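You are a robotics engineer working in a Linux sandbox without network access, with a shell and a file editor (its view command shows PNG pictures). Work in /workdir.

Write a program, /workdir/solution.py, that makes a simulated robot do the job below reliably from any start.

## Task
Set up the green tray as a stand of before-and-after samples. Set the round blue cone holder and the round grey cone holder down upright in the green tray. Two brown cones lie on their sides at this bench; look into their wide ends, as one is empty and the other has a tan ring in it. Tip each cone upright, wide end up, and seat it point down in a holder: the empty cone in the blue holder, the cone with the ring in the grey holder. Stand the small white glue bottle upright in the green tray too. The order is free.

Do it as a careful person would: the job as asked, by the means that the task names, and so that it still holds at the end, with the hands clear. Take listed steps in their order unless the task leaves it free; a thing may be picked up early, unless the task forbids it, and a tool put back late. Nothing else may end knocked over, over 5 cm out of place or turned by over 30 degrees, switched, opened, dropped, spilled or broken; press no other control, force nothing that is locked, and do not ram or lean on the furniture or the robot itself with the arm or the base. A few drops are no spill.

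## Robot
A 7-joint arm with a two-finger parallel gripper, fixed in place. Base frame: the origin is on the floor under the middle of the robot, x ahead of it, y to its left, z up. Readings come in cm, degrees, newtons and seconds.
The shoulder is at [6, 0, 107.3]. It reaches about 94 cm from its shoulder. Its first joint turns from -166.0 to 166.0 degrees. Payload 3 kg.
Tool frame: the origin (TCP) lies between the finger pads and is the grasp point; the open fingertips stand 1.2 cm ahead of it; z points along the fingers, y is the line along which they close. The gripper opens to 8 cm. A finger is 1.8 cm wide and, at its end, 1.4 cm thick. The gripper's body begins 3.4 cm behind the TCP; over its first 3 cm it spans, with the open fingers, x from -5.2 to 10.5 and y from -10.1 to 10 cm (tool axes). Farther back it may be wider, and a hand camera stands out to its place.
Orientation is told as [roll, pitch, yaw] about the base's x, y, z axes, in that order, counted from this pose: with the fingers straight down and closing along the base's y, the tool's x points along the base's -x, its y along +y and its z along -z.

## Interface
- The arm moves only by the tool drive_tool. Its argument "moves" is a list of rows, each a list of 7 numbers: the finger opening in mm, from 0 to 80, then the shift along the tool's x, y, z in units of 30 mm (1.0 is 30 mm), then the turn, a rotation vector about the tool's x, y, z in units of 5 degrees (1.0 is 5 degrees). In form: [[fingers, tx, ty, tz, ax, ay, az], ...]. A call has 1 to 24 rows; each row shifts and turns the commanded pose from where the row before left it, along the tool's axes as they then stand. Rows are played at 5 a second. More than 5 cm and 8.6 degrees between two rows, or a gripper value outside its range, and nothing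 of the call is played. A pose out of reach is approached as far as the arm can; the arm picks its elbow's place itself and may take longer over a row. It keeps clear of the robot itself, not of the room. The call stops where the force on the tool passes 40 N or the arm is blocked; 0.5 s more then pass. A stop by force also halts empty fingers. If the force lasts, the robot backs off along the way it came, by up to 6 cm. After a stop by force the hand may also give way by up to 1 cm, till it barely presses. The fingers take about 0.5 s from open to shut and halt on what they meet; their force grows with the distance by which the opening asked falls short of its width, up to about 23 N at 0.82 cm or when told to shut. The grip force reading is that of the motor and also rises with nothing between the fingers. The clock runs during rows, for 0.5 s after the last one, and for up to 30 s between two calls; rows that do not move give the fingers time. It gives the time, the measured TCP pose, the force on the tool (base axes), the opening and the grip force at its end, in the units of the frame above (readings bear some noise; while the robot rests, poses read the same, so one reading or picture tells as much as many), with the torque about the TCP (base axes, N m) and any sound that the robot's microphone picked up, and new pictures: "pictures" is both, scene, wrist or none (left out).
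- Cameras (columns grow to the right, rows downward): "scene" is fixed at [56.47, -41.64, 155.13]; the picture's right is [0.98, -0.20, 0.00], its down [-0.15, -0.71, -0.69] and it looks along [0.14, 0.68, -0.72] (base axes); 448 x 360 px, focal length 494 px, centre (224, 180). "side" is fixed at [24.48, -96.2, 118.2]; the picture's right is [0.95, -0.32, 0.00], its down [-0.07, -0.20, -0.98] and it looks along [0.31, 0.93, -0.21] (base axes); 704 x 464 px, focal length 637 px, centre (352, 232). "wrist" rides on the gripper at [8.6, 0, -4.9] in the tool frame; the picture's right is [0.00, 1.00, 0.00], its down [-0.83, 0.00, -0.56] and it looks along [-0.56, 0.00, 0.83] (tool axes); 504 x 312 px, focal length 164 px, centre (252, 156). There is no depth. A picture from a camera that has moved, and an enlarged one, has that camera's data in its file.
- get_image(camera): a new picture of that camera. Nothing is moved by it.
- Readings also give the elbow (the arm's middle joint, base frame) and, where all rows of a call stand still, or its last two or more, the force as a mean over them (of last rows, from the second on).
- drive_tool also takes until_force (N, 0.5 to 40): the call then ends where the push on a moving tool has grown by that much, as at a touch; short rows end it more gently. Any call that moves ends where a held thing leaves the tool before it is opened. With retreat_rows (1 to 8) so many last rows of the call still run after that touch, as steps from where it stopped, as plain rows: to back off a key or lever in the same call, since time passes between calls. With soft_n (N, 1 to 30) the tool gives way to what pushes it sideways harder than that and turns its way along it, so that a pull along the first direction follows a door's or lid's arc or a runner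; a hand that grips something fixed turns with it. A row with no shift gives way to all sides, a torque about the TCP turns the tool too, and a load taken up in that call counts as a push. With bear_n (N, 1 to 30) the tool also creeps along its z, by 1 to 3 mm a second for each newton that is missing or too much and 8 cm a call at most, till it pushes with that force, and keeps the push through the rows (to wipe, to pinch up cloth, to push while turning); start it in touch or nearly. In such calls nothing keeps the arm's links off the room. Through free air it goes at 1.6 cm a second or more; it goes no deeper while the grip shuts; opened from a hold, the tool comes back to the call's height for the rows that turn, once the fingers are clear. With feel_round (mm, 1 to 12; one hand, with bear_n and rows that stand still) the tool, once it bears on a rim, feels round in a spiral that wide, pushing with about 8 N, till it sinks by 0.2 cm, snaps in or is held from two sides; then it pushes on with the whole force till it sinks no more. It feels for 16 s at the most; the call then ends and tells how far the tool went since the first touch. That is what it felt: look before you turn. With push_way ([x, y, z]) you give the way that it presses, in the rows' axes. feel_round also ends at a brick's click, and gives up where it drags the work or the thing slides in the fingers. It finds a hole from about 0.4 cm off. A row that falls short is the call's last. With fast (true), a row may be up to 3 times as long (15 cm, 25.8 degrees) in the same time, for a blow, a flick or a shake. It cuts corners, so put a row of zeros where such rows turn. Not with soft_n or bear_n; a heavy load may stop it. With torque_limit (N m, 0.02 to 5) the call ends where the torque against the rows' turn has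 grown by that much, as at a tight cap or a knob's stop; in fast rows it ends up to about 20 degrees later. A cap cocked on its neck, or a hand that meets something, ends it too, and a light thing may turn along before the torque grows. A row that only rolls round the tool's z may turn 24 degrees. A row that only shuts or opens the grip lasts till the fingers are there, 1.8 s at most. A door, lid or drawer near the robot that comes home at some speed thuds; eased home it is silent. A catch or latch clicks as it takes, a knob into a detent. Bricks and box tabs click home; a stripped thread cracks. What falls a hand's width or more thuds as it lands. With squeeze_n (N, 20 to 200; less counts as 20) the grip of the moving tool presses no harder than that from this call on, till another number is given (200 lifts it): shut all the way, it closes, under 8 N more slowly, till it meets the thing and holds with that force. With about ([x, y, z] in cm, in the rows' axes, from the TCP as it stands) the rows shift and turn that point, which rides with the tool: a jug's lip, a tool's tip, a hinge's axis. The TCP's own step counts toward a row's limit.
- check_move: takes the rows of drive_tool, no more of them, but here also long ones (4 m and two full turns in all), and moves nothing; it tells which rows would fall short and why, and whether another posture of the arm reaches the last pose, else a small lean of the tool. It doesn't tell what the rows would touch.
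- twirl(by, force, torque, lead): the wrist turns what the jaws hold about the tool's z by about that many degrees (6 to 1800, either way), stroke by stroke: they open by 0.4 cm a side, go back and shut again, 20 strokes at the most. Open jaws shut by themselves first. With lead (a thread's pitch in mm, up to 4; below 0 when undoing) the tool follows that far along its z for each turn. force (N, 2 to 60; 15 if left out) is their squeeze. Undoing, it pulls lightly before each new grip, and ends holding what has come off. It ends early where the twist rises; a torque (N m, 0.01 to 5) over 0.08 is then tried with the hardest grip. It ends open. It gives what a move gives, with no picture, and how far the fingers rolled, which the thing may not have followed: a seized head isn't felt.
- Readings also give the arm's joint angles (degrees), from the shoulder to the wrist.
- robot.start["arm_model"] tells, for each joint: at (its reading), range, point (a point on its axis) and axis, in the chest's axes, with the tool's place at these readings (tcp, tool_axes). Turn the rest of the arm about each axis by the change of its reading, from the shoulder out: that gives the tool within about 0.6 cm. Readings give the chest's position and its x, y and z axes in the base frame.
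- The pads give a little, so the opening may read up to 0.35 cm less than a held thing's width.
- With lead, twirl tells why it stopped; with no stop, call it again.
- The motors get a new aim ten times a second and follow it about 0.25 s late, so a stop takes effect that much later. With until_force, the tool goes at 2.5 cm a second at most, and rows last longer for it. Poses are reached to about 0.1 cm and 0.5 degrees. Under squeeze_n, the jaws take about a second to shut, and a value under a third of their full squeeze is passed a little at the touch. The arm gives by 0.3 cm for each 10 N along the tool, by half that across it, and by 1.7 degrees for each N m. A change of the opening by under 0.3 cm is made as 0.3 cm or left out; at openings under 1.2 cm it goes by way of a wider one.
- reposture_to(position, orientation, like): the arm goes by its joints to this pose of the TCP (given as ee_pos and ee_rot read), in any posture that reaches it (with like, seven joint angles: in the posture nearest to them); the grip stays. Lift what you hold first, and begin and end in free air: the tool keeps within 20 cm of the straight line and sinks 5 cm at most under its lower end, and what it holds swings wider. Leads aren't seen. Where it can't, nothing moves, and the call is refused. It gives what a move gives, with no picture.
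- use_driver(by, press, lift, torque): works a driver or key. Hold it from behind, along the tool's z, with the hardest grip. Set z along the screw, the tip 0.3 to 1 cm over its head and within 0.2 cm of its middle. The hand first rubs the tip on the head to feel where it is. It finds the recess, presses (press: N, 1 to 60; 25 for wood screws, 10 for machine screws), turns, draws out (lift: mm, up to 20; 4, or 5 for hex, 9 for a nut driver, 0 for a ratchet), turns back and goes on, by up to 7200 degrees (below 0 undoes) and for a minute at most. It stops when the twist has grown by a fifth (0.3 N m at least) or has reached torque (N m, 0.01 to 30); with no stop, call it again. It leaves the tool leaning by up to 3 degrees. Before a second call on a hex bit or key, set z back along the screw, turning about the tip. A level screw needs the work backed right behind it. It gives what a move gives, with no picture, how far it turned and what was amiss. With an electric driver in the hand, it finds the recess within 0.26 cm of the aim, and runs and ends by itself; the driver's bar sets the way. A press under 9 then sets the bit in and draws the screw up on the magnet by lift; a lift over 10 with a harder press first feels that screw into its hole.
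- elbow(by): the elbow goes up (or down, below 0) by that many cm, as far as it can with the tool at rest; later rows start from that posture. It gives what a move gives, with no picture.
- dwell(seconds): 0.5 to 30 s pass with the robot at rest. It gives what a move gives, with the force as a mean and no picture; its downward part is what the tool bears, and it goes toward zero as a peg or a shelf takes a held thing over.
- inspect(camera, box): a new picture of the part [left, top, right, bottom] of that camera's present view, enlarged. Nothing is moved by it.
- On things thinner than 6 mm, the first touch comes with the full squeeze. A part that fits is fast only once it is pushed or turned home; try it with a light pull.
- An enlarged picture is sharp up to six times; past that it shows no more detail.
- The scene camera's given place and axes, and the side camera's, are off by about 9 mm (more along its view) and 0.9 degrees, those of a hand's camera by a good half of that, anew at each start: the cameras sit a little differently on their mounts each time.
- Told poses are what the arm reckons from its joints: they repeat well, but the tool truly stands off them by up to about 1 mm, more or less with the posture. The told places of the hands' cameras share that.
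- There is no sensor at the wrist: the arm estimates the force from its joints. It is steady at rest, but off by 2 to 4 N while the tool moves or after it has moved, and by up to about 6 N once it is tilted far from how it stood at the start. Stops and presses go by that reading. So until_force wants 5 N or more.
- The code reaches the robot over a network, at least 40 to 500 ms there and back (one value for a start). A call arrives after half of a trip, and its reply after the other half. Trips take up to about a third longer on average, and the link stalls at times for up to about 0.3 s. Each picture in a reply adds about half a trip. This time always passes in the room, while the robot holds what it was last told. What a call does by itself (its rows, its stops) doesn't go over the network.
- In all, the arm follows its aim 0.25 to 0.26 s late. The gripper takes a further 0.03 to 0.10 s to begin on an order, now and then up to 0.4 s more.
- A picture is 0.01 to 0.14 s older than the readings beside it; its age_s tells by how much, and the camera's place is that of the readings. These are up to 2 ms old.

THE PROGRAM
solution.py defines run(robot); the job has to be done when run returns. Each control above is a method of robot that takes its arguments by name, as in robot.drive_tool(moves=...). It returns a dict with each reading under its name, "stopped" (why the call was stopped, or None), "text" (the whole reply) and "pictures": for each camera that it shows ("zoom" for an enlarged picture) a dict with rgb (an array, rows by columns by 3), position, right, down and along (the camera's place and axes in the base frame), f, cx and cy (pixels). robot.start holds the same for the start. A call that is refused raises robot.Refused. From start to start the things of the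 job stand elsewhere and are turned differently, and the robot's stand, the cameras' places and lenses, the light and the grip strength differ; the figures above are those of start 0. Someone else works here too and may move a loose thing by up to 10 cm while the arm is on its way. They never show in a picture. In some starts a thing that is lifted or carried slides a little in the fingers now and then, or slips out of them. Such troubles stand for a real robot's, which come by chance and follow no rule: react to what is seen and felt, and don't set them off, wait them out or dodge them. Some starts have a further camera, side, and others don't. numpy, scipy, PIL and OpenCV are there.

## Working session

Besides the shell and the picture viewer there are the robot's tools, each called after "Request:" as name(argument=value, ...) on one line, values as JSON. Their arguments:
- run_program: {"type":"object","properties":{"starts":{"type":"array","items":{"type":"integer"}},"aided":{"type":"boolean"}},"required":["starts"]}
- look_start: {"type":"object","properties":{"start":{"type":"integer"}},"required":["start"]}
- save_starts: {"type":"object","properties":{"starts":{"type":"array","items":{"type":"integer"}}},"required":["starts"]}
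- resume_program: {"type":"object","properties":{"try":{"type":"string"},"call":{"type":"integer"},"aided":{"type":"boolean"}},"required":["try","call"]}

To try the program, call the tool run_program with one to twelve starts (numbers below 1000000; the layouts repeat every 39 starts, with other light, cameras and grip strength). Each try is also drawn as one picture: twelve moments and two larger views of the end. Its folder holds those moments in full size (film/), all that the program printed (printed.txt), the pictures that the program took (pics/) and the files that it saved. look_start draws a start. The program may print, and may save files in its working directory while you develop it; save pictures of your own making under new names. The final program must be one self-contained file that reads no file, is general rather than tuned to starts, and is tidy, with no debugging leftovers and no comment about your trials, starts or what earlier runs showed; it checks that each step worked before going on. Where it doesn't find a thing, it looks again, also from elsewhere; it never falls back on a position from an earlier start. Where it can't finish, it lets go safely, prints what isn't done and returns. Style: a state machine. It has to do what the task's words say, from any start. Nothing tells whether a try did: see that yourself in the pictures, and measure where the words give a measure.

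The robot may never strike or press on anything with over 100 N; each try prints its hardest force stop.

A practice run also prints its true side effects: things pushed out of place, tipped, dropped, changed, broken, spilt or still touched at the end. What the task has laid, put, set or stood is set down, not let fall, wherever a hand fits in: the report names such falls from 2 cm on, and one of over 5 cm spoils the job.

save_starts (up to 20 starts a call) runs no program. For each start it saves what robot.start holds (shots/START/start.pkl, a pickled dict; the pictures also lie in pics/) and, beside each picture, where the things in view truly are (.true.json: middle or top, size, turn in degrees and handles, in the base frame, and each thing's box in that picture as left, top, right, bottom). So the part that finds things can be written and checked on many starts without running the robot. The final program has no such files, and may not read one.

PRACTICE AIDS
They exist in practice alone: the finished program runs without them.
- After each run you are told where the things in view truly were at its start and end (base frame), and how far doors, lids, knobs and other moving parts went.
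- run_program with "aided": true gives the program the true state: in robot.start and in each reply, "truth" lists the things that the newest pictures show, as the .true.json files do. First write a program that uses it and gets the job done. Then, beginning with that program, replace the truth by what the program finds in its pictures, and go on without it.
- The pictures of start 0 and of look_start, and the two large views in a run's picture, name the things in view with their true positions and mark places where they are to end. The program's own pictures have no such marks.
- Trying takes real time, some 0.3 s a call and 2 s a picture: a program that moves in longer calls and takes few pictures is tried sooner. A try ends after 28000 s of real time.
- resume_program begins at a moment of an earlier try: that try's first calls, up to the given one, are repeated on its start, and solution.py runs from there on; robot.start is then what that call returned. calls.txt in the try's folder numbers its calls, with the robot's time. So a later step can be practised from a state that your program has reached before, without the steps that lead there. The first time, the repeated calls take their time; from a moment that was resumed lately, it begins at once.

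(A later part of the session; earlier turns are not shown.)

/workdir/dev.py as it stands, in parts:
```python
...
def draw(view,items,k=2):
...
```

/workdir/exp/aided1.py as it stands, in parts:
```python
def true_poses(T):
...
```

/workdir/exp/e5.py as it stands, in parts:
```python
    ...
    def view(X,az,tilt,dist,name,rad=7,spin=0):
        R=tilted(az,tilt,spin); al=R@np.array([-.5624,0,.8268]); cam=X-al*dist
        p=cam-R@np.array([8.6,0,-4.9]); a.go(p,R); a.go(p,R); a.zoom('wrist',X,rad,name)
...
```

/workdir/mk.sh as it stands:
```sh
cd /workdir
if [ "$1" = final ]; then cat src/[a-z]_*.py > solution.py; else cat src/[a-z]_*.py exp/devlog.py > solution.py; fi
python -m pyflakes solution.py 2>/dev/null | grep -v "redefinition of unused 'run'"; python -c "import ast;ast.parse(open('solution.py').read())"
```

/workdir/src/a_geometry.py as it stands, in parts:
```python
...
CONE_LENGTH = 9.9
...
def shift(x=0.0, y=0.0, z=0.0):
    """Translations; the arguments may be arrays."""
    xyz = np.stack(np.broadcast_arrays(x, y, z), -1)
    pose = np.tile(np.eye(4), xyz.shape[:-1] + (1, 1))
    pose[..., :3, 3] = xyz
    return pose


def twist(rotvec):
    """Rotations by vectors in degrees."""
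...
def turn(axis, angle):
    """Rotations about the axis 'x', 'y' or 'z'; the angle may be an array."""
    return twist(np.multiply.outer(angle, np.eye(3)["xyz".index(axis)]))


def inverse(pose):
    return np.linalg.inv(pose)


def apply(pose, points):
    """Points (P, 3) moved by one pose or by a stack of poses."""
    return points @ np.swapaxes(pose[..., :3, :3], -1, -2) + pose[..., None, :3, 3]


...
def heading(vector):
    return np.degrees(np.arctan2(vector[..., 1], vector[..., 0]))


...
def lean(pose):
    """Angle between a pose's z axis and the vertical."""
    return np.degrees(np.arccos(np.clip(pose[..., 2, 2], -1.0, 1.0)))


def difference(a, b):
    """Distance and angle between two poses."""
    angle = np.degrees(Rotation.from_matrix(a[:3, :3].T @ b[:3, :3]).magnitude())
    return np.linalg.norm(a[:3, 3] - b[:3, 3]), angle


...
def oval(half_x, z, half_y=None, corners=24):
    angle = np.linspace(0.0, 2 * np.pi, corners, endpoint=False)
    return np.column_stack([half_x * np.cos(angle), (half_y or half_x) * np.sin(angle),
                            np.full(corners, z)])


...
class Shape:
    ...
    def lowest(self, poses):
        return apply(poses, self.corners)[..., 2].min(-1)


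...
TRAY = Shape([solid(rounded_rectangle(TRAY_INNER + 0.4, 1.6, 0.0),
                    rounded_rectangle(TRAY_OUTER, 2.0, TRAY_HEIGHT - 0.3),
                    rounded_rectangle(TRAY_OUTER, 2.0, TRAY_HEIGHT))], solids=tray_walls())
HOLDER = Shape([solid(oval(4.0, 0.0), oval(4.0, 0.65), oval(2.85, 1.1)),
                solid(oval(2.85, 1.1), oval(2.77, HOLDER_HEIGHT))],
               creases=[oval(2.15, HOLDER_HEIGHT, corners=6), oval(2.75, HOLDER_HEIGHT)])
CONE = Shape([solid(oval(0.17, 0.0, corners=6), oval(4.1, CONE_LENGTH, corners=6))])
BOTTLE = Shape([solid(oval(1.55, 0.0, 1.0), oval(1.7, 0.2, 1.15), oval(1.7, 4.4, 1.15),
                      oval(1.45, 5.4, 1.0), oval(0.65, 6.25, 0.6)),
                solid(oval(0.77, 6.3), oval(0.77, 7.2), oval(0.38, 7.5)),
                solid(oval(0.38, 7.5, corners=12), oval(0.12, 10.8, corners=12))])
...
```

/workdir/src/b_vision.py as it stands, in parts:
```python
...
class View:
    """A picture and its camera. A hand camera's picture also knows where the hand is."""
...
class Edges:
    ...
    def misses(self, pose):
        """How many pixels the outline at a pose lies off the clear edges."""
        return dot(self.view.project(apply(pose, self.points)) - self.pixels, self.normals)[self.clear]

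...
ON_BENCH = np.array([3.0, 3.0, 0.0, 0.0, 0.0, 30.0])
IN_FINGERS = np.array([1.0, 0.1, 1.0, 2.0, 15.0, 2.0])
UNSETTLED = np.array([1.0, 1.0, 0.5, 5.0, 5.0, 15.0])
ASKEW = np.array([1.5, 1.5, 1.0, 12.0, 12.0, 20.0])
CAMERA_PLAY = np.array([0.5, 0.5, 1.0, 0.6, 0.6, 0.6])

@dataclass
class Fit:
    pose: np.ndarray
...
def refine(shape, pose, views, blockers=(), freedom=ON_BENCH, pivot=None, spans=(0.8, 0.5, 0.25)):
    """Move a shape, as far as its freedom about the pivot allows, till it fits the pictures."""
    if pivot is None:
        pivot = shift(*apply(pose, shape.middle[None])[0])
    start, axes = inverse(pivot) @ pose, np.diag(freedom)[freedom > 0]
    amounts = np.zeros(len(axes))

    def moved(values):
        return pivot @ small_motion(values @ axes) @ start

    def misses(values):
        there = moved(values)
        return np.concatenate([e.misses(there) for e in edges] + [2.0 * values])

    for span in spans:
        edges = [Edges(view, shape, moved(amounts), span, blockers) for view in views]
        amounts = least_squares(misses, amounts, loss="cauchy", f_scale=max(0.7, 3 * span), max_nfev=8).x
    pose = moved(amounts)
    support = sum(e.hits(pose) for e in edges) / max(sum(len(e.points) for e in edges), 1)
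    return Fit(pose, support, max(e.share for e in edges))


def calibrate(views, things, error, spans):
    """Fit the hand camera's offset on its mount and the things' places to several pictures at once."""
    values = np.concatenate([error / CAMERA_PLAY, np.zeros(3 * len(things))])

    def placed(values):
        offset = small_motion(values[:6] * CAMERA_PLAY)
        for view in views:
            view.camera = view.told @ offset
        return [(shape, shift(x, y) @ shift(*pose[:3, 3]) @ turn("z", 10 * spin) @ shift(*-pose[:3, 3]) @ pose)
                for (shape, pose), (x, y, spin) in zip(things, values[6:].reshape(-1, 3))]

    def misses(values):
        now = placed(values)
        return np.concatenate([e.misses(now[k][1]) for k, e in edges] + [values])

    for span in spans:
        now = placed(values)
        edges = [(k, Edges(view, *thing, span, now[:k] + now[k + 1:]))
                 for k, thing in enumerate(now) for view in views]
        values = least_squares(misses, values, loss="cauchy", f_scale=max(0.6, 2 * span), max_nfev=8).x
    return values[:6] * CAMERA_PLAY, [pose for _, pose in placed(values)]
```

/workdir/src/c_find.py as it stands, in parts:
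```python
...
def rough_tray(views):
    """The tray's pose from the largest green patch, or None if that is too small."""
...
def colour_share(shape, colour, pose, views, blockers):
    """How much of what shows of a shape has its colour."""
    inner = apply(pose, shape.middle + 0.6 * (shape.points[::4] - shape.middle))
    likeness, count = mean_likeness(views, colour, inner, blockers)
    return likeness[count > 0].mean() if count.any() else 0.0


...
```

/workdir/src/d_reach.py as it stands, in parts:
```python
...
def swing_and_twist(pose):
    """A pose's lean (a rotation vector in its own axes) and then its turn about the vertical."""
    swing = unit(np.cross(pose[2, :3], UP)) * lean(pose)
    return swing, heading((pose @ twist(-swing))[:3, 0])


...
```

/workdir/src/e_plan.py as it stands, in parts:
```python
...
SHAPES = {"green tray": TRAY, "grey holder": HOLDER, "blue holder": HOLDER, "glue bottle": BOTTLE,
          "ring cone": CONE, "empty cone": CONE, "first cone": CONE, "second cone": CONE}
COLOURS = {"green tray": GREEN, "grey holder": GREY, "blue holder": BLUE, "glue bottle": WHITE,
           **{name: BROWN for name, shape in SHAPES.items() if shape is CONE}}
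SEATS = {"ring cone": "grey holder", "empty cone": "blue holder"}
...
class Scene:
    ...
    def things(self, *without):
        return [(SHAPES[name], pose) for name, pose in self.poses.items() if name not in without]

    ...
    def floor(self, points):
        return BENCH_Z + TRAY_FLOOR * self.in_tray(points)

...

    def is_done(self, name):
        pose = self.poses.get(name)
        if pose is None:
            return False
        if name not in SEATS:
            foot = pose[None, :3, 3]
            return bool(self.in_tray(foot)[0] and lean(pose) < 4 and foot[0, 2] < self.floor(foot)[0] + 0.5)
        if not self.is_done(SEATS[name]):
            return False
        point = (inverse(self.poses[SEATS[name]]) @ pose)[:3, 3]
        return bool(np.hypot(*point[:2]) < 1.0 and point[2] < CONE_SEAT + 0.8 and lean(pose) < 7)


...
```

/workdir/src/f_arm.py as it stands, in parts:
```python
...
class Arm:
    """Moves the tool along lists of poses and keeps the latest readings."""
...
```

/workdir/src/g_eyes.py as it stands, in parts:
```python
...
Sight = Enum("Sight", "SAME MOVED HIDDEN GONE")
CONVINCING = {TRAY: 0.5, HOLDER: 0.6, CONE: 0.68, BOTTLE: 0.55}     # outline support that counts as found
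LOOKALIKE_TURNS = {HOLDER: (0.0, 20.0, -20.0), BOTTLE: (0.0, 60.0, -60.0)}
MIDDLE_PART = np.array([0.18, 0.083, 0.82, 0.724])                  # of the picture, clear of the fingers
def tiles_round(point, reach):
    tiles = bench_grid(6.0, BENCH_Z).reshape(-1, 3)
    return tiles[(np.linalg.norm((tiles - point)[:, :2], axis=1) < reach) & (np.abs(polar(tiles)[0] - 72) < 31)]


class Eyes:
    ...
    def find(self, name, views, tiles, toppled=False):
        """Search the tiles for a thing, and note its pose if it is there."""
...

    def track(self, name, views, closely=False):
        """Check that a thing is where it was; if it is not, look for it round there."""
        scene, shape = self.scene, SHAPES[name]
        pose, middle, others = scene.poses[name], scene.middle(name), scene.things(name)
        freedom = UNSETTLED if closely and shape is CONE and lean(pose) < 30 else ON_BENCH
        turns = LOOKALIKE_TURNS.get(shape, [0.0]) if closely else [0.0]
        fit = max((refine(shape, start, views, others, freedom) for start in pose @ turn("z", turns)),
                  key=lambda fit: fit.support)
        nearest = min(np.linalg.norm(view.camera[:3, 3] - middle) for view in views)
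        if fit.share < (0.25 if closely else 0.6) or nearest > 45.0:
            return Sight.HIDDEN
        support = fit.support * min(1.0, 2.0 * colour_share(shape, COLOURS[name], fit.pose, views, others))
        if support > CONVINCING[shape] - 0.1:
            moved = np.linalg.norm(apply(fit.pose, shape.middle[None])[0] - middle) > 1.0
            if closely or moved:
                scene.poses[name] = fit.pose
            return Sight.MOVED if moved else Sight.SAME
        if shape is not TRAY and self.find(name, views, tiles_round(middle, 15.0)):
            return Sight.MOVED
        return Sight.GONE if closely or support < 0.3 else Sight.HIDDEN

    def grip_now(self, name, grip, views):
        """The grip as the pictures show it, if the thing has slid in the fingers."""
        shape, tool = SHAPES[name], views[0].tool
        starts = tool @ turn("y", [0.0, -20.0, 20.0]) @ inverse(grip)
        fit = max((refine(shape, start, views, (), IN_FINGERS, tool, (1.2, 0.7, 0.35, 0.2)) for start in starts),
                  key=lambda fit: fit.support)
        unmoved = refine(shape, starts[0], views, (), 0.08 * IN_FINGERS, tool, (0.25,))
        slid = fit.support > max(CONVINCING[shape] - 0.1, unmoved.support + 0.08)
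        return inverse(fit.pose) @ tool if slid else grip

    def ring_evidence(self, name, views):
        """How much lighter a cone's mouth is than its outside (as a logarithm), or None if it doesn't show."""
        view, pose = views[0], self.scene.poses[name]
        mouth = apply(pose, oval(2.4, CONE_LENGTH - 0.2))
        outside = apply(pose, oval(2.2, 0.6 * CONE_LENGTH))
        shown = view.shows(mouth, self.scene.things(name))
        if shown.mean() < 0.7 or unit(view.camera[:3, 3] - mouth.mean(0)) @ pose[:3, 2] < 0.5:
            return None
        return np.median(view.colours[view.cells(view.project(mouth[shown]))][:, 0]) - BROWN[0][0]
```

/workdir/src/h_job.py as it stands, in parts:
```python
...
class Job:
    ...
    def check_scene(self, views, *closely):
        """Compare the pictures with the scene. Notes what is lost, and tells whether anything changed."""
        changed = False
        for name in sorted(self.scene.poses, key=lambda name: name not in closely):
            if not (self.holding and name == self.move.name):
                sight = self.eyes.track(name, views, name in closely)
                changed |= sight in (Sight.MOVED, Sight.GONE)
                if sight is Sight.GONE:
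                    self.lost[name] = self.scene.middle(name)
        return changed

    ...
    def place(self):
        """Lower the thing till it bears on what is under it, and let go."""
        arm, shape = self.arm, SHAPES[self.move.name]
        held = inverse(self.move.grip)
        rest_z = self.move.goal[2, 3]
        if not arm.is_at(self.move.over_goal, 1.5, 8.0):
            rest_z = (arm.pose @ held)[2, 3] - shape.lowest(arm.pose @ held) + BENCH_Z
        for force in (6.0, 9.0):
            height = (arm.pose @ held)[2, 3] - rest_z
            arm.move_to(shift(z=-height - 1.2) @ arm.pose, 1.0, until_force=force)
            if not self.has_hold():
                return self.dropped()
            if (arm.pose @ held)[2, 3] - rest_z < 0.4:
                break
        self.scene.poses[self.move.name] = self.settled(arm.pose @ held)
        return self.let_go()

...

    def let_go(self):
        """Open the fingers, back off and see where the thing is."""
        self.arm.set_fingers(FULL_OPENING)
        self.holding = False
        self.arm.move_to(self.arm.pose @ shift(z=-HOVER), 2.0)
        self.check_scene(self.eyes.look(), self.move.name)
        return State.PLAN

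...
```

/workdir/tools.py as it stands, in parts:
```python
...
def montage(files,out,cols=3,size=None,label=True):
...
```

```bash
cd /workdir && cat runs/011_start7/dev.txt; ls runs/011_start2 runs/011_start2/pics | head -70; cat dev.py tools.py data.py
```

```text
survey   -> IDENTIFY t=26 cpu=27.7 pic=7 [ 0.13 -0.34  0.61  0.03 -0.09 -0.32] 3245
      green tray [13.   66.05 77.5 ] green err [0.   0.05 0.  ] yaw -0 tilt 0/None
      blue holder [36.73 79.44 77.6 ] blue  err [0.03 0.04 0.  ] yaw -0 tilt 0/0
      first cone [ 7.61 58.73 77.15] 
      second cone [45.21 54.69 76.75] 
      grey holder [33.01 56.02 77.6 ] grey  err [0.01 0.02 0.  ] yaw 0 tilt 0/0
      glue bottle [65.39 65.36 80.4 ] glue  err [0.09 0.06 0.  ] yaw -0 tilt 0/0
      ring first cone 0.01970005
      ring second cone -0.66077566
identify -> PLAN     t=68 cpu=0.7 pic=9 [ 0.13 -0.34  0.61  0.03 -0.09 -0.32] 3245
      green tray [13.   66.05 77.5 ] green err [0.   0.05 0.  ] yaw -0 tilt 0/None
      blue holder [36.73 79.44 77.6 ] blue  err [0.03 0.04 0.  ] yaw -0 tilt 0/0
      grey holder [33.01 56.02 77.6 ] grey  err [0.01 0.02 0.  ] yaw 0 tilt 0/0
      glue bottle [65.39 65.36 80.4 ] glue  err [0.09 0.06 0.  ] yaw -0 tilt 0/0
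      ring cone [ 7.76 58.66 77.15] ring  err [ 0.16 -0.04 -0.05] yaw 2 tilt 71/71
      empty cone [45.27 54.72 76.75] empty err [ 0.07  0.12 -0.05] yaw -2 tilt 71/71
plan     -> APPROACH t=68 cpu=4.8 pic=9 glue bottle final=0 | r88.0 a48 z82.0 tilt40 to-36 | r79.9 a51 z82.0 tilt40 to-55
approach -> GRASP    t=82 cpu=0.3 pic=10 glue  err [0.12 0.1  0.  ] yaw 2 tilt 0/0 op 8.00 q [ 91  68 -54  77  32  28  36]
grasp    -> CARRY    t=91 cpu=0.0 pic=10 op 1.45
      slid 0.60 29.8
carry    -> PLACE    t=91 cpu=0.1 pic=11 glue  err [0.25 0.16 0.02] yaw 12 tilt 4/3 op 1.45 q [ 72  86 -52  43  29  35  44]
      touch z=82.14 [1.0, 1.1, 0.0]
place    -> PLAN     t=97 cpu=0.2 pic=12 glue  err [-0.16  0.06  0.02] yaw -10 tilt 4/0 op 7.96 q [ 90  67 -53  76  29  27  38]
plan     -> APPROACH t=97 cpu=4.4 pic=12 glue bottle final=0 | r88.3 a48 z82.0 tilt37 to-24 | r77.3 a58 z82.1 tilt38 to-2
approach -> GRASP    t=103 cpu=0.2 pic=13 glue  err [0.01 0.09 0.02] yaw -0 tilt 4/0 op 7.96 q [ 83  60 -42  79  31  22  20]
grasp    -> CARRY    t=112 cpu=0.0 pic=13 op 1.48
carry    -> CARRY    t=115 cpu=0.4 pic=14 glue  err [0.02 0.02 0.18] yaw -2 tilt 4/1 op 1.47 q [ 67  50  -6  95  34  -2 -22]
carry    -> PLACE    t=117 cpu=0.2 pic=15 glue  err [-0.02  0.1   0.2 ] yaw -2 tilt 3/2 op 1.47 q [ 67  50  -6  94  34  -1 -21]
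      touch z=82.23 [2.5, 0.7, 1.5]
place    -> PLAN     t=123 cpu=0.2 pic=16 glue  err [0.14 0.06 0.09] yaw -9 tilt 3/0 op 7.98 q [ 68  32  -5 114  35  -4 -23]
plan     -> APPROACH t=123 cpu=3.3 pic=16 glue bottle final=1 | r77.7 a58 z79.4 tilt31 to-69 | r74.1 a89 z79.7 tilt32 to45
approach -> GRASP    t=133 cpu=0.4 pic=17 glue  err [0.2  0.01 0.09] yaw -11 tilt 3/0 op 7.98 q [ 73  48  -8  78 -32  52 -88]
grasp    -> CARRY    t=142 cpu=0.0 pic=17 op 2.75
      slid 0.48 4.9
carry    -> CARRY    t=156 cpu=0.6 pic=18 glue  err [0.01 0.   0.12] yaw -7 tilt 4/2 op 2.73 q [94 48 -7 92 68 27 77]
      slid 0.42 6.0
carry    -> CARRY    t=158 cpu=0.3 pic=19 glue  err [-0.06  0.19  0.11] yaw -2 tilt 4/5 op 2.73 q [93 49 -9 88 59 38 78]
carry    -> PLACE    t=160 cpu=0.3 pic=20 glue  err [-0.07  0.11  0.14] yaw -1 tilt 0/1 op 2.73 q [93 49 -9 88 59 38 78]
      touch z=79.92 [2.1, 1.3, 0.2]
place    -> PLAN     t=166 cpu=0.1 pic=21 glue  err [0.02 0.07 0.  ] yaw -0 tilt 0/0 op 8.00 q [ 90  36 -11  99  55  42  78]
plan     -> APPROACH t=166 cpu=1.0 pic=21 grey holder final=1 | r62.2 a64 z78.7 tilt12 to56 | r75.3 a80 z79.1 tilt12 to60
      track glue bottle MOVED glue  err [-0.81  0.74  0.  ] yaw -1 tilt 0/0
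approach -> PLAN     t=175 cpu=0.2 pic=22 grey  err [ 0.02 -0.04  0.  ] yaw 1 tilt 0/0 op 8.00 q [ 62  22  -1 119  18  34 -73]
plan     -> APPROACH t=175 cpu=1.1 pic=22 grey holder final=1 | r62.1 a64 z78.7 tilt12 to57 | r75.3 a80 z79.1 tilt12 to60
approach -> GRASP    t=175 cpu=0.2 pic=23 grey  err [ 0.02 -0.04  0.  ] yaw 1 tilt 0/0 op 8.00 q [ 62  22  -1 119  18  34 -73]
grasp    -> CARRY    t=184 cpu=0.0 pic=23 op 5.19
carry    -> CARRY    t=189 cpu=0.3 pic=24 grey  err [ 0.03 -0.02 -0.01] yaw 1 tilt 0/1 op 5.19 q [ 76  53   4  79  11  43 -70]
carry    -> PLACE    t=191 cpu=0.1 pic=25 grey  err [ 0.02 -0.02 -0.05] yaw 1 tilt 0/0 op 5.19 q [ 76  53   4  78  11  43 -70]
      touch z=79.11 [1.3, 2.3, -1.7]
      find ring cone True
      track ring cone MOVED ring  err [ 0.01 -0.07 -0.05] yaw -0 tilt 71/71
place    -> PLAN     t=196 cpu=0.4 pic=26 grey  err [-0.06 -0.01  0.  ] yaw -0 tilt 0/0 op 8.00 q [ 73  43   5  83  10  50 -70]
plan     -> APPROACH t=196 cpu=0.6 pic=26 ring cone final=1 | r63.0 a88 z79.8 tilt34 to136 | r74.1 a80 z85.8 tilt48 to-1
approach -> GRASP    t=201 cpu=0.2 pic=27 ring  err [ 0.   -0.05 -0.05] yaw -0 tilt 71/71 op 8.00 q [ 77  56   2  58  17  95 -25]
grasp    -> CARRY    t=209 cpu=0.0 pic=27 op 6.97
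carry    -> CARRY    t=215 cpu=0.5 pic=28 ring  err [ 0.05 -0.06 -0.01] yaw 1 tilt 71/71 op 6.97 q [ 72  40  20 104  53 -18 -56]
carry    -> PLACE    t=217 cpu=0.2 pic=29 ring  err [ 0.02 -0.08 -0.07] yaw 0 tilt 0/1 op 6.97 q [ 69  40  23 105  51 -19 -56]
      touch z=85.77 [0.9, 0.4, 1.5]
place    -> PLAN     t=224 cpu=0.2 pic=30 ring  err [ 0.05  0.23 -0.2 ] yaw 1 tilt 1/1 op 7.96 q [ 53  32  38 125  40 -28 -47]
plan     -> APPROACH t=224 cpu=0.6 pic=30 blue holder final=1 | r85.1 a69 z78.9 tilt24 to-37 | r58.4 a83 z79.3 tilt24 to-180
approach -> GRASP    t=232 cpu=0.2 pic=31 blue  err [ 0.   -0.04  0.  ] yaw 0 tilt 0/0 op 7.96 q [  66   54   10   69  -35   44 -119]
grasp    -> CARRY    t=240 cpu=0.0 pic=31 op 5.17
carry    -> CARRY    t=249 cpu=0.4 pic=32 blue  err [-0.09  0.02  0.02] yaw 0 tilt 0/0 op 5.17 q [85 40 -2 97  2 66 -1]
carry    -> PLACE    t=251 cpu=0.3 pic=33 blue  err [ 0.01  0.15 -0.02] yaw -0 tilt 0/0 op 5.17 q [85 40 -2 97  1 67 -1]
      touch z=79.31 [0.3, 1.0, -3.5]
place    -> PLAN     t=257 cpu=0.3 pic=34 blue  err [0.01 0.03 0.  ] yaw 1 tilt 0/0 op 7.98 q [84 40 -1 83  0 81  0]
plan     -> APPROACH t=257 cpu=0.2 pic=34 empty cone final=1 | r68.4 a51 z79.4 tilt45 to91 | r57.0 a83 z85.9 tilt32 to1
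approach -> GRASP    t=262 cpu=0.2 pic=35 empty err [ 0.02  0.05 -0.05] yaw 0 tilt 71/71 op 7.98 q [38 48 -6 80 48 77  8]
grasp    -> CARRY    t=270 cpu=0.0 pic=35 op 6.96
carry    -> CARRY    t=276 cpu=0.3 pic=36 empty err [0.   0.   0.03] yaw 0 tilt 71/72 op 6.96 q [ 84  13   0 142   4  -7  -4]
carry    -> PLACE    t=278 cpu=0.2 pic=37 empty err [-0.01 -0.04 -0.02] yaw 0 tilt 0/1 op 6.96 q [ 86  12  -1 143   5  -7  -3]
      touch z=85.88 [3.7, 0.7, 1.4]
place    -> PLAN     t=286 cpu=0.2 pic=38 empty err [-0.02  0.24 -0.29] yaw 0 tilt 0/0 op 7.96 q [ 89   0  -8 154  -9  -6   8]
plan     -> REVIEW   t=286 cpu=0.0 pic=38 
      find blue holder False
      track blue holder GONE blue  err [-0.02 -0.03  0.  ] yaw -1 tilt 0/0
      find glue bottle True
      track glue bottle MOVED glue  err [-0.01  0.12  0.  ] yaw -1 tilt 0/0
review   -> PLAN     t=293 cpu=0.7 pic=40 [ 0.13 -0.34  0.61  0.03 -0.09 -0.32] 3245
      green tray [13.   66.07 77.5 ] green err [0.   0.07 0.  ] yaw -0 tilt 0/0
      blue holder [12.98 57.67 78.  ] blue  err [-0.02 -0.03  0.  ] yaw -1 tilt 0/0
      grey holder [18.71 74.58 78.  ] grey  err [0.21 0.28 0.  ] yaw 28 tilt 0/0
      glue bottle [ 7.39 74.32 80.8 ] glue  err [-0.01  0.12  0.  ] yaw -1 tilt 0/0
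      ring cone [18.56 74.43 80.61] ring  err [ 0.06  0.13 -0.19] yaw 2 tilt 2/1
      empty cone [13.02 57.03 80.35] empty err [ 0.02 -0.67 -0.45] yaw -0 tilt 11/0
plan     -> SEARCH   t=293 cpu=0.0 pic=40 
      find blue holder False
      find blue holder False
      find blue holder False
search   -> PLAN     t=331 cpu=5.2 pic=50 [ 0.13 -0.34  0.61  0.03 -0.09 -0.32] 3245
      green tray [13.   66.07 77.5 ] green err [0.   0.07 0.  ] yaw -0 tilt 0/None
      grey holder [18.71 74.58 78.  ] grey  err [0.21 0.28 0.  ] yaw 28 tilt 0/0
      glue bottle [ 7.39 74.32 80.8 ] glue  err [-0.01  0.12  0.  ] yaw -1 tilt 0/0
      ring cone [18.56 74.43 80.61] ring  err [ 0.06  0.13 -0.19] yaw 2 tilt 2/1
      empty cone [13.02 57.03 80.35] empty err [ 0.02 -0.67 -0.45] yaw -0 tilt 11/0
plan     -> LEAVE    t=331 cpu=0.0 pic=50 
leave    -> None     t=331 cpu=0.0 pic=50 
runs/011_start2:
calls.txt
data.pkl
dev.txt
film
film.png
pics
printed.txt
solution.py

runs/011_start2/pics:
000_scene.json
000_scene.png
000_side.json
000_side.png
000_wrist.json
000_wrist.png
005_wrist.json
005_wrist.png
009_wrist.json
009_wrist.png
012_wrist.json
012_wrist.png
016_wrist.json
016_wrist.png
017_zoom.json
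017_zoom.png
020_wrist.json
020_wrist.png
021_zoom.json
021_zoom.png
025_wrist.json
025_wrist.png
026_zoom.json
026_zoom.png
030_wrist.json
030_wrist.png
031_zoom.json
031_zoom.png
034_wrist.json
034_wrist.png
035_zoom.json
035_zoom.png
041_wrist.json
041_wrist.png
042_zoom.json
042_zoom.png
046_wrist.json
046_wrist.png
047_zoom.json
047_zoom.png
053_wrist.json
053_wrist.png
064_wrist.json
064_wrist.png
068_wrist.json
068_wrist.png
073_wrist.json
073_wrist.png
076_wrist.json
076_wrist.png
080_wrist.json
080_wrist.png
085_wrist.json
085_wrist.png
088_wrist.json
088_wrist.png
092_wrist.json
092_wrist.png
093_zoom.json
import glob, pickle, sys
for f in sorted(glob.glob('/workdir/src/[a-z]_*.py')):
    exec(compile(open(f).read(),f,'exec'))
from tools import montage, L
def mount_of(start):
    m=start['arm_model']; T=shift(*start['ee_pos']); T[:3,:3]=Rotation.from_matrix(np.array(m['tool_axes']).T).as_matrix()
    return inverse(T)@View(start['pictures']['wrist']).told
def true_poses(T):
    out={}
    for t in T:
        n=t['name']
        if n=='green packing tray':
            c=t.get('top',t.get('centre')); out['tray']=(TRAY,shift(c[0],c[1],75)@turn('z',t['yaw']))
        if n in('blue cone holder','grey cone holder'): out[n[:4]]=(HOLDER,shift(t['top'][0],t['top'][1],t['top'][2]-0.5)@turn('z',t['yaw']))
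        if n=='glue bottle': out['bottle']=(BOTTLE,shift(*t['centre'])@turn('z',t['yaw'])@turn('x',t['tilt'])@shift(0,0,-5.4))
        if n in('brown cone','finished cone'): out[n[:5]]=(CONE,shift(*t['centre'])@turn('z',t['yaw'])@turn('x',t['tilt'])@shift(0,0,-4.95))
    return out
def draw(view,items,k=2):
    im=cv2.resize(view.rgb[:,:,::-1],None,fx=k,fy=k,interpolation=cv2.INTER_CUBIC)
    for it in items:
        sh,po=it[:2]; col=it[2] if len(it)>2 else (0,255,255)
        p,n=outline(view,sh,po,3.0)
        for u in view.project(apply(po,p)):
            if abs(u).max()<5000: cv2.circle(im,tuple(np.round((u+0.5)*k-0.5).astype(int)),1,col,-1)
    return im
import pickle, json, numpy as np, cv2
def load(s):
    d=pickle.load(open(f'/workdir/shots/{s}/start.pkl','rb'))
    return d
def truth(s):
    out={}
    T=[]
    for c in ['scene','side','wrist']:
        try: t=json.load(open(f'/workdir/shots/{s}/pics/000_{c}.true.json'))['things']
        except FileNotFoundError: continue
        for x in t:
            key=(x['name'],tuple(x.get('centre',x.get('top'))))
            if key not in out: out[key]=x
    return list(out.values())
def montage(files,out,cols=3,size=None,label=True):
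    ims=[]
    for f in files:
        im=cv2.imread(f) if isinstance(f,str) else f
        if size: 
            k=min(size[0]/im.shape[1],size[1]/im.shape[0]); im=cv2.resize(im,None,fx=k,fy=k,interpolation=cv2.INTER_AREA if k<1 else cv2.INTER_CUBIC)
        if label and isinstance(f,str): cv2.putText(im,f.split('/')[-1],(5,15),0,0.5,(0,255,255),1)
        ims.append(im)
    H=max(i.shape[0] for i in ims); W=max(i.shape[1] for i in ims)
    rows=(len(ims)+cols-1)//cols
    M=np.zeros((rows*H,cols*W,3),np.uint8)
    for i,im in enumerate(ims): M[i//cols*H:i//cols*H+im.shape[0],i%cols*W:i%cols*W+im.shape[1]]=im
    cv2.imwrite(out,M)
def proj(pic,X):
    d=np.asarray(X,float)-pic['position']; z=d@pic['along']
    return np.stack([pic['cx']+pic['f']*(d@pic['right'])/z, pic['cy']+pic['f']*(d@pic['down'])/z],-1)
def planeview(pic,O,ex,ey,xr,yr,s,grid=1,lab=2):
    xs=np.arange(xr[0],xr[1],1/s); ys=np.arange(yr[0],yr[1],1/s)
    X=O+xs[None,:,None]*ex+ys[:,None,None]*ey
    uv=proj(pic,X).astype(np.float32)-0.5
    im=cv2.remap(np.ascontiguousarray(pic['rgb'][:,:,::-1]),uv[...,0],uv[...,1],cv2.INTER_CUBIC)
    if grid:
        ov=im.copy()
        for g in np.arange(np.ceil(xr[0]/grid)*grid,xr[1],grid):
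            u=int(round((g-xr[0])*s)); cv2.line(ov,(u,0),(u,im.shape[0]),(0,255,255) if g==0 else (255,255,0),1)
        for g in np.arange(np.ceil(yr[0]/grid)*grid,yr[1],grid):
            v=int(round((g-yr[0])*s)); cv2.line(ov,(0,v),(im.shape[1],v),(0,255,255) if g==0 else (255,255,0),1)
        im=cv2.addWeighted(im,0.75,ov,0.25,0)
        for g in np.arange(np.ceil(xr[0]/lab)*lab,xr[1],lab): cv2.putText(im,'%g'%g,(int((g-xr[0])*s)+1,10),0,0.4,(0,255,255),1)
        for g in np.arange(np.ceil(yr[0]/lab)*lab,yr[1],lab): cv2.putText(im,'%g'%g,(1,int((g-yr[0])*s)-1),0,0.4,(0,255,255),1)
    return im
def L(f): return pickle.load(open(f,'rb'))
from dev import *
import glob
np.set_printoptions(suppress=True,precision=2,linewidth=220)
NAMES={'tray':'green tray','grey':'grey holder','blue':'blue holder','bottle':'glue bottle','finis':'ring cone','brown':'empty cone'}
def surveys():
    for f in sorted(glob.glob('/workdir/runs/00[79]_start*/data.pkl')):
        s=int(f.split('start')[1].split('/')[0]); d=L(f)
        T={}
        for t in d['start']['truth']+[t for v in d['views'] for t in v['truth']]:
            c=t.get('centre',t.get('top'))
            if c and c[2]>74: T.setdefault(t['name'],t)
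        yield s,d,{NAMES[k]:p for k,(sh,p) in true_poses(list(T.values())).items()},T
def bench_frame(P):
    d=P['empty cone']; yaw=heading(d[:3,2])+15; yaw=0 if abs(yaw)<20 else -45
    c=apply(d,CONE.middle[None])[0]
    return shift(c[0],c[1],0)@turn('z',yaw)@shift(-45.2,-54.6,0)
```

```bash
cd /workdir && python -c "
from tools import *
import glob
fs=sorted(glob.glob('runs/011_start2/pics/*_scene.png'))+sorted(glob.glob('runs/011_start2/pics/*_wrist.png'))[:11]
montage(fs,'pics/m.png',3,(504,312))
"
```

```text
(no output)
```

View /workdir/pics/m.png

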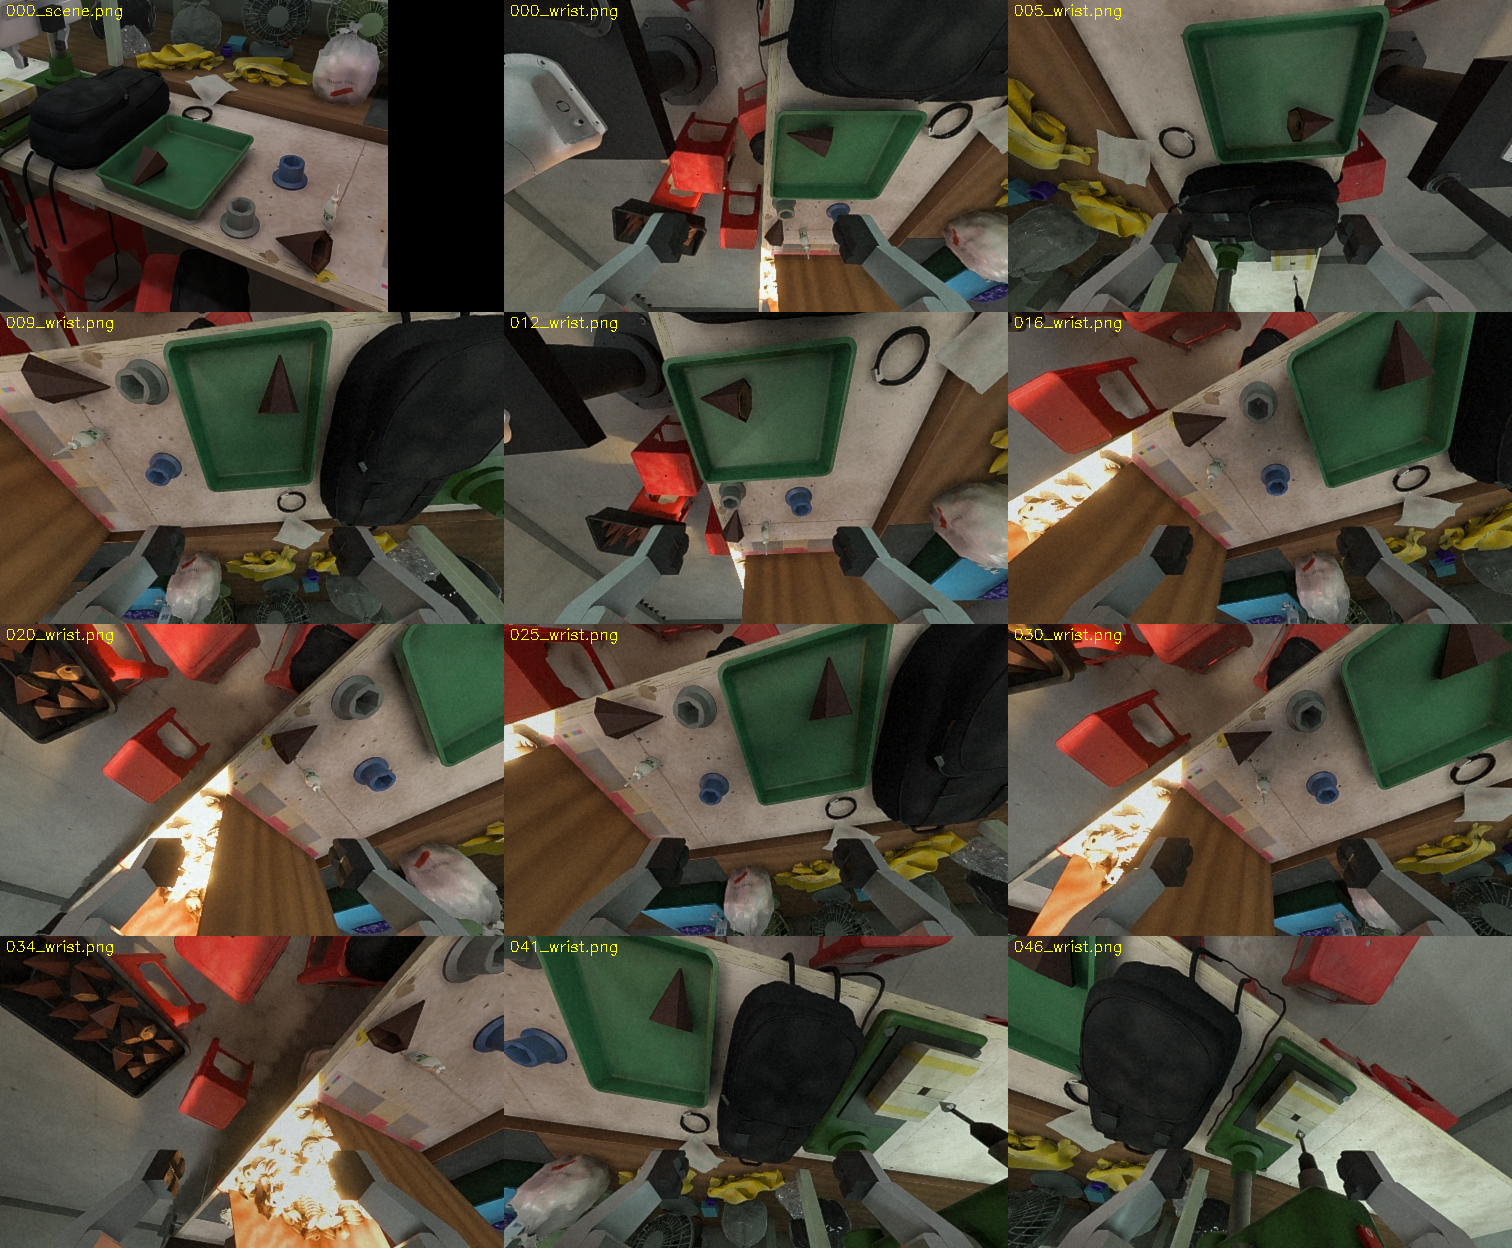

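```bash
cd /workdir && cat > v/c1.py <<'E'
import sys; sys.path.insert(0,'/workdir')
from data import *
d=L('runs/011_start2/data.pkl')
mount=inverse(Arm(type('R',(),dict(start=d['start']))).pose)@View(d['start']['pictures']['wrist']).told
views=[View(e['pic'],mount,e['opening']) for e in d['log'][:3]]
T=true_poses(d['start']['truth'])
print(T['tray'][1][:3,3],heading(T['tray'][1][:3,0]))
t=rough_tray([View(d['start']['pictures']['scene'])]); print(t[:3,3],heading(t[:3,0]))
for k in (1,2,3):
    t=rough_tray(views[:k]); print(t[:3,3],heading(t[:3,0]))
ims=[draw(v,[(TRAY,t),(TRAY,T['tray'][1],(0,0,255))],1) for v in views]
e=np.zeros(6)
for span in (2.0,1.2,0.6,0.3):
    e,(t,)=calibrate(views,[(TRAY,t)],e,[span]); print(e,t[:3,3],heading(t[:3,0]))
ims+=[draw(v,[(TRAY,t)],1) for v in views]
montage(ims,'pics/m.png',3)
E
python v/c1.py
```

```text
[13. 66. 75.] 0.0
[11.5 70.  75. ] 180.0
[13. 65. 75.] 180.0
[12.5 65.5 75. ] 180.0
[12.5 66.  75. ] 180.0
[-2.45 -0.15  0.84 -1.05  5.35 -7.22] [12.98 66.06 75.  ] -170.9651382258596
[-1.89 -0.18  0.84 -0.98  4.18 -6.25] [13.01 66.05 75.  ] -172.53353498625745
[-1.98 -0.05  0.92 -0.77  4.47 -6.76] [13.02 66.05 75.  ] -171.9228278631142
[-2.04 -0.02  0.95 -0.72  4.65 -7.02] [13.02 66.06 75.  ] -171.5808717313304
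```

View /workdir/pics/m.png

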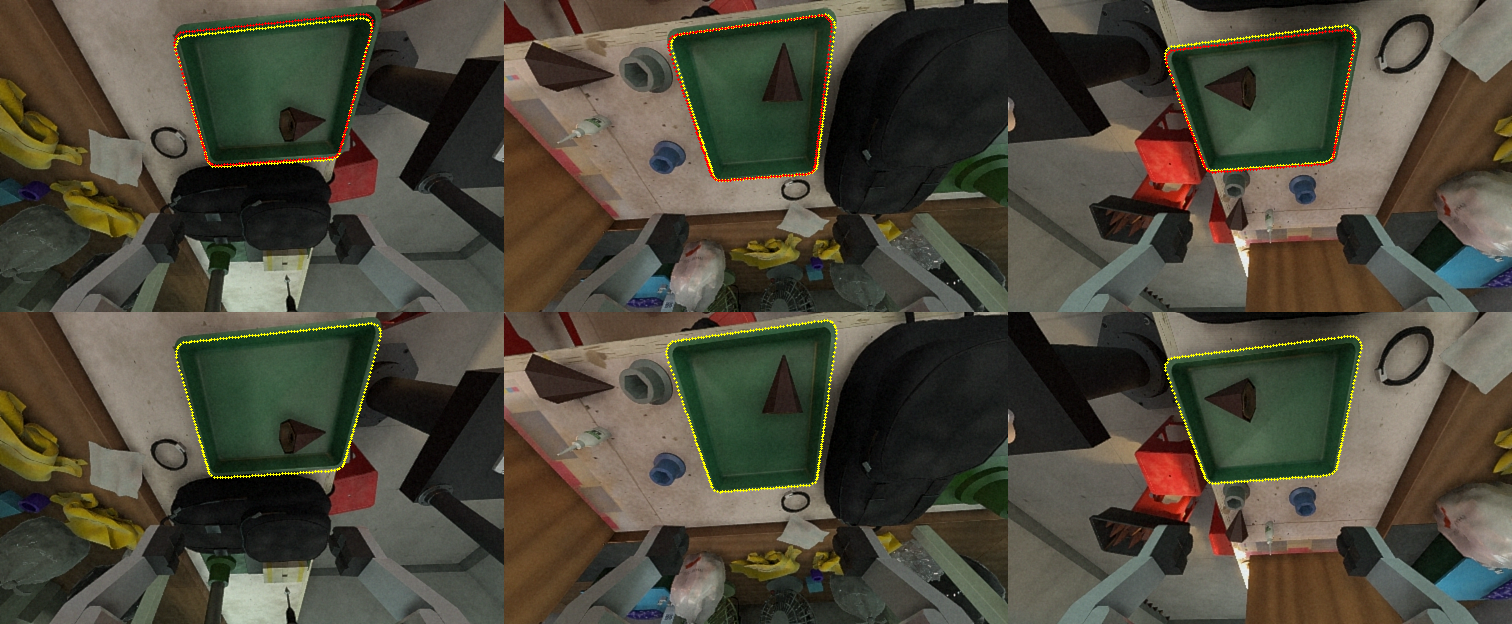

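```bash
cd /workdir && python - <<'E'
import re
def sub(f,a,b):
    s=open(f).read(); assert s.count(a)==1,(f,a,s.count(a)); open(f,'w').write(s.replace(a,b))
f='src/b_vision.py'
sub(f,'''@dataclass
class Fit:''','''def best_values(misses, values, tolerance):
    """Values near zero that make the misses small. Misses well over the tolerance count little."""
    def residuals(values):
        off = misses(values) / tolerance
        return np.concatenate([tolerance * np.sign(off) * np.sqrt(np.log1p(off ** 2)), 2.0 * values])

    return least_squares(residuals, values, max_nfev=8).x


@dataclass
class Fit:''')
sub(f,"np.concatenate([e.misses(there) for e in edges] + [2.0 * values])","np.concatenate([e.misses(there) for e in edges])")
sub(f,'''least_squares(misses, amounts, loss="cauchy", f_scale=max(0.7, 3 * span), max_nfev=8).x''',"best_values(misses, amounts, max(0.7, 3 * span))")
sub(f,"np.concatenate([e.misses(now[k][1]) for k, e in edges] + [values])","np.concatenate([e.misses(now[k][1]) for k, e in edges])")
sub(f,'''least_squares(misses, values, loss="cauchy", f_scale=max(0.6, 2 * span), max_nfev=8).x''',"best_values(misses, values, max(0.6, 2 * span))")
sub(f,"UNSETTLED = np.array([1.0, 1.0, 0.5, 5.0, 5.0, 15.0])\n","IN_PLACE = np.array([0.15, 0.15, 0.0, 0.0, 0.0, 2.0])\nIN_SEAT = np.array([0.3, 0.3, 0.1, 1.0, 1.0, 15.0])\n")

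f='src/g_eyes.py'
s=open(f).read()
a=s.index("    def track(self"); b=s.index("    def grip_now")
s=s[:a]+'''    def track(self, name, views, closely=False):
        """Check that a thing is where it was; if it is not, look for it round there.
        Its pose is measured anew only if it has moved or is looked at closely."""
        scene, shape = self.scene, SHAPES[name]
        pose, middle, others = scene.poses[name], scene.middle(name), scene.things(name)
        if min(np.linalg.norm(view.camera[:3, 3] - middle) for view in views) > 45.0:
            return Sight.HIDDEN
        fits = [refine(shape, pose, views, others, IN_PLACE, spans=(0.35, 0.25))]
        if fits[0].share < (0.25 if closely else 0.6):
            return Sight.HIDDEN
        if not closely and self.support(name, fits[0], views) > CONVINCING[shape] - 0.2:
            return Sight.SAME
        freedom = IN_SEAT if shape is CONE and lean(pose) < 30 else ON_BENCH
        fits += [refine(shape, start, views, others, freedom) for start in pose @ turn("z", LOOKALIKE_TURNS[shape])]
        best = max(fits[1:] + fits[:1], key=lambda fit: round(fit.support, 1))
        support = self.support(name, best, views)
        if support > CONVINCING[shape] - 0.1 * closely:
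            scene.poses[name] = best.pose
        elif shape is TRAY or not self.find(name, views, tiles_round(middle, 15.0)):
            return Sight.GONE if closely or support < 0.3 else Sight.HIDDEN
        return Sight.MOVED if np.linalg.norm(scene.middle(name) - middle) > 1.0 else Sight.SAME

    def support(self, name, fit, views):
        share = colour_share(SHAPES[name], COLOURS[name], fit.pose, views, self.scene.things(name))
        return fit.support * min(1.0, 2.0 * share)

'''+s[b:]
s=s.replace("LOOKALIKE_TURNS = {HOLDER: (0.0, 20.0, -20.0), BOTTLE: (0.0, 60.0, -60.0)}","LOOKALIKE_TURNS = {TRAY: [0.0], HOLDER: [0.0, 20.0, -20.0], CONE: [0.0], BOTTLE: [0.0, 60.0, -60.0]}")
s=s.replace("        outside = apply(pose, oval(2.2, 0.6 * CONE_LENGTH))\n","")
open(f,'w').write(s)

f='src/e_plan.py'
sub(f,'''    def is_done(self, name):''','''    def at_rest(self, name, pose):
        """Where a thing comes to rest on the bench or the tray's floor if it is let go at a pose."""
        shape = SHAPES[name]
        if shape is not CONE and lean(pose) < 20:
            pose = pose @ twist(-swing_and_twist(pose)[0])
        return shift(z=self.floor(pose[None, :3, 3])[0] - shape.lowest(pose)) @ pose

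    def is_covered(self, name):
        """Whether this is a holder with its cone in it."""
        return any(holder == name and self.is_done(cone) for cone, holder in SEATS.items())

    def is_done(self, name):''')

f='src/h_job.py'
s=open(f).read()
a=s.index("        self.scene.poses[self.move.name] = self.settled"); b=s.index("    def let_go")
s=s[:a]+'''        pose, goal, name = arm.pose @ held, self.move.goal, self.move.name
        seated = name in SEATS and self.move.final and difference(pose, goal)[0] < 2.0
        self.scene.poses[name] = goal if seated else self.scene.at_rest(name, pose)
        return self.let_go()

'''+s[b:]
s=s.replace("            if not (self.holding and name == self.move.name):\n","            if not (self.holding and name == self.move.name or self.scene.is_covered(name)):\n")
s=s.replace("key=lambda name: name not in closely):","key=lambda name: (name not in closely, name not in SEATS)):")
open(f,'w').write(s)
E
python v/c1.py | tail -4; bash mk.sh
```

```text
[-0.55 -0.32  0.61 -0.78  0.81 -1.66] [12.88 65.91 75.  ] -178.2167519519688
[-0.28  0.04  0.9  -0.34 -0.22 -0.1 ] [13.14 65.99 75.  ] 179.9219545540725
[-0.24  0.05  0.92 -0.29 -0.29 -0.09] [13.14 65.98 75.  ] 179.90398344417883
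[-0.26  0.06  0.93 -0.27 -0.29 -0.08] [13.14 65.98 75.  ] 179.9085726450563
```

```bash
cd /workdir && bash mk.sh && grep -c best_values solution.py && grep -c is_covered solution.py
```

```text
3
2
```

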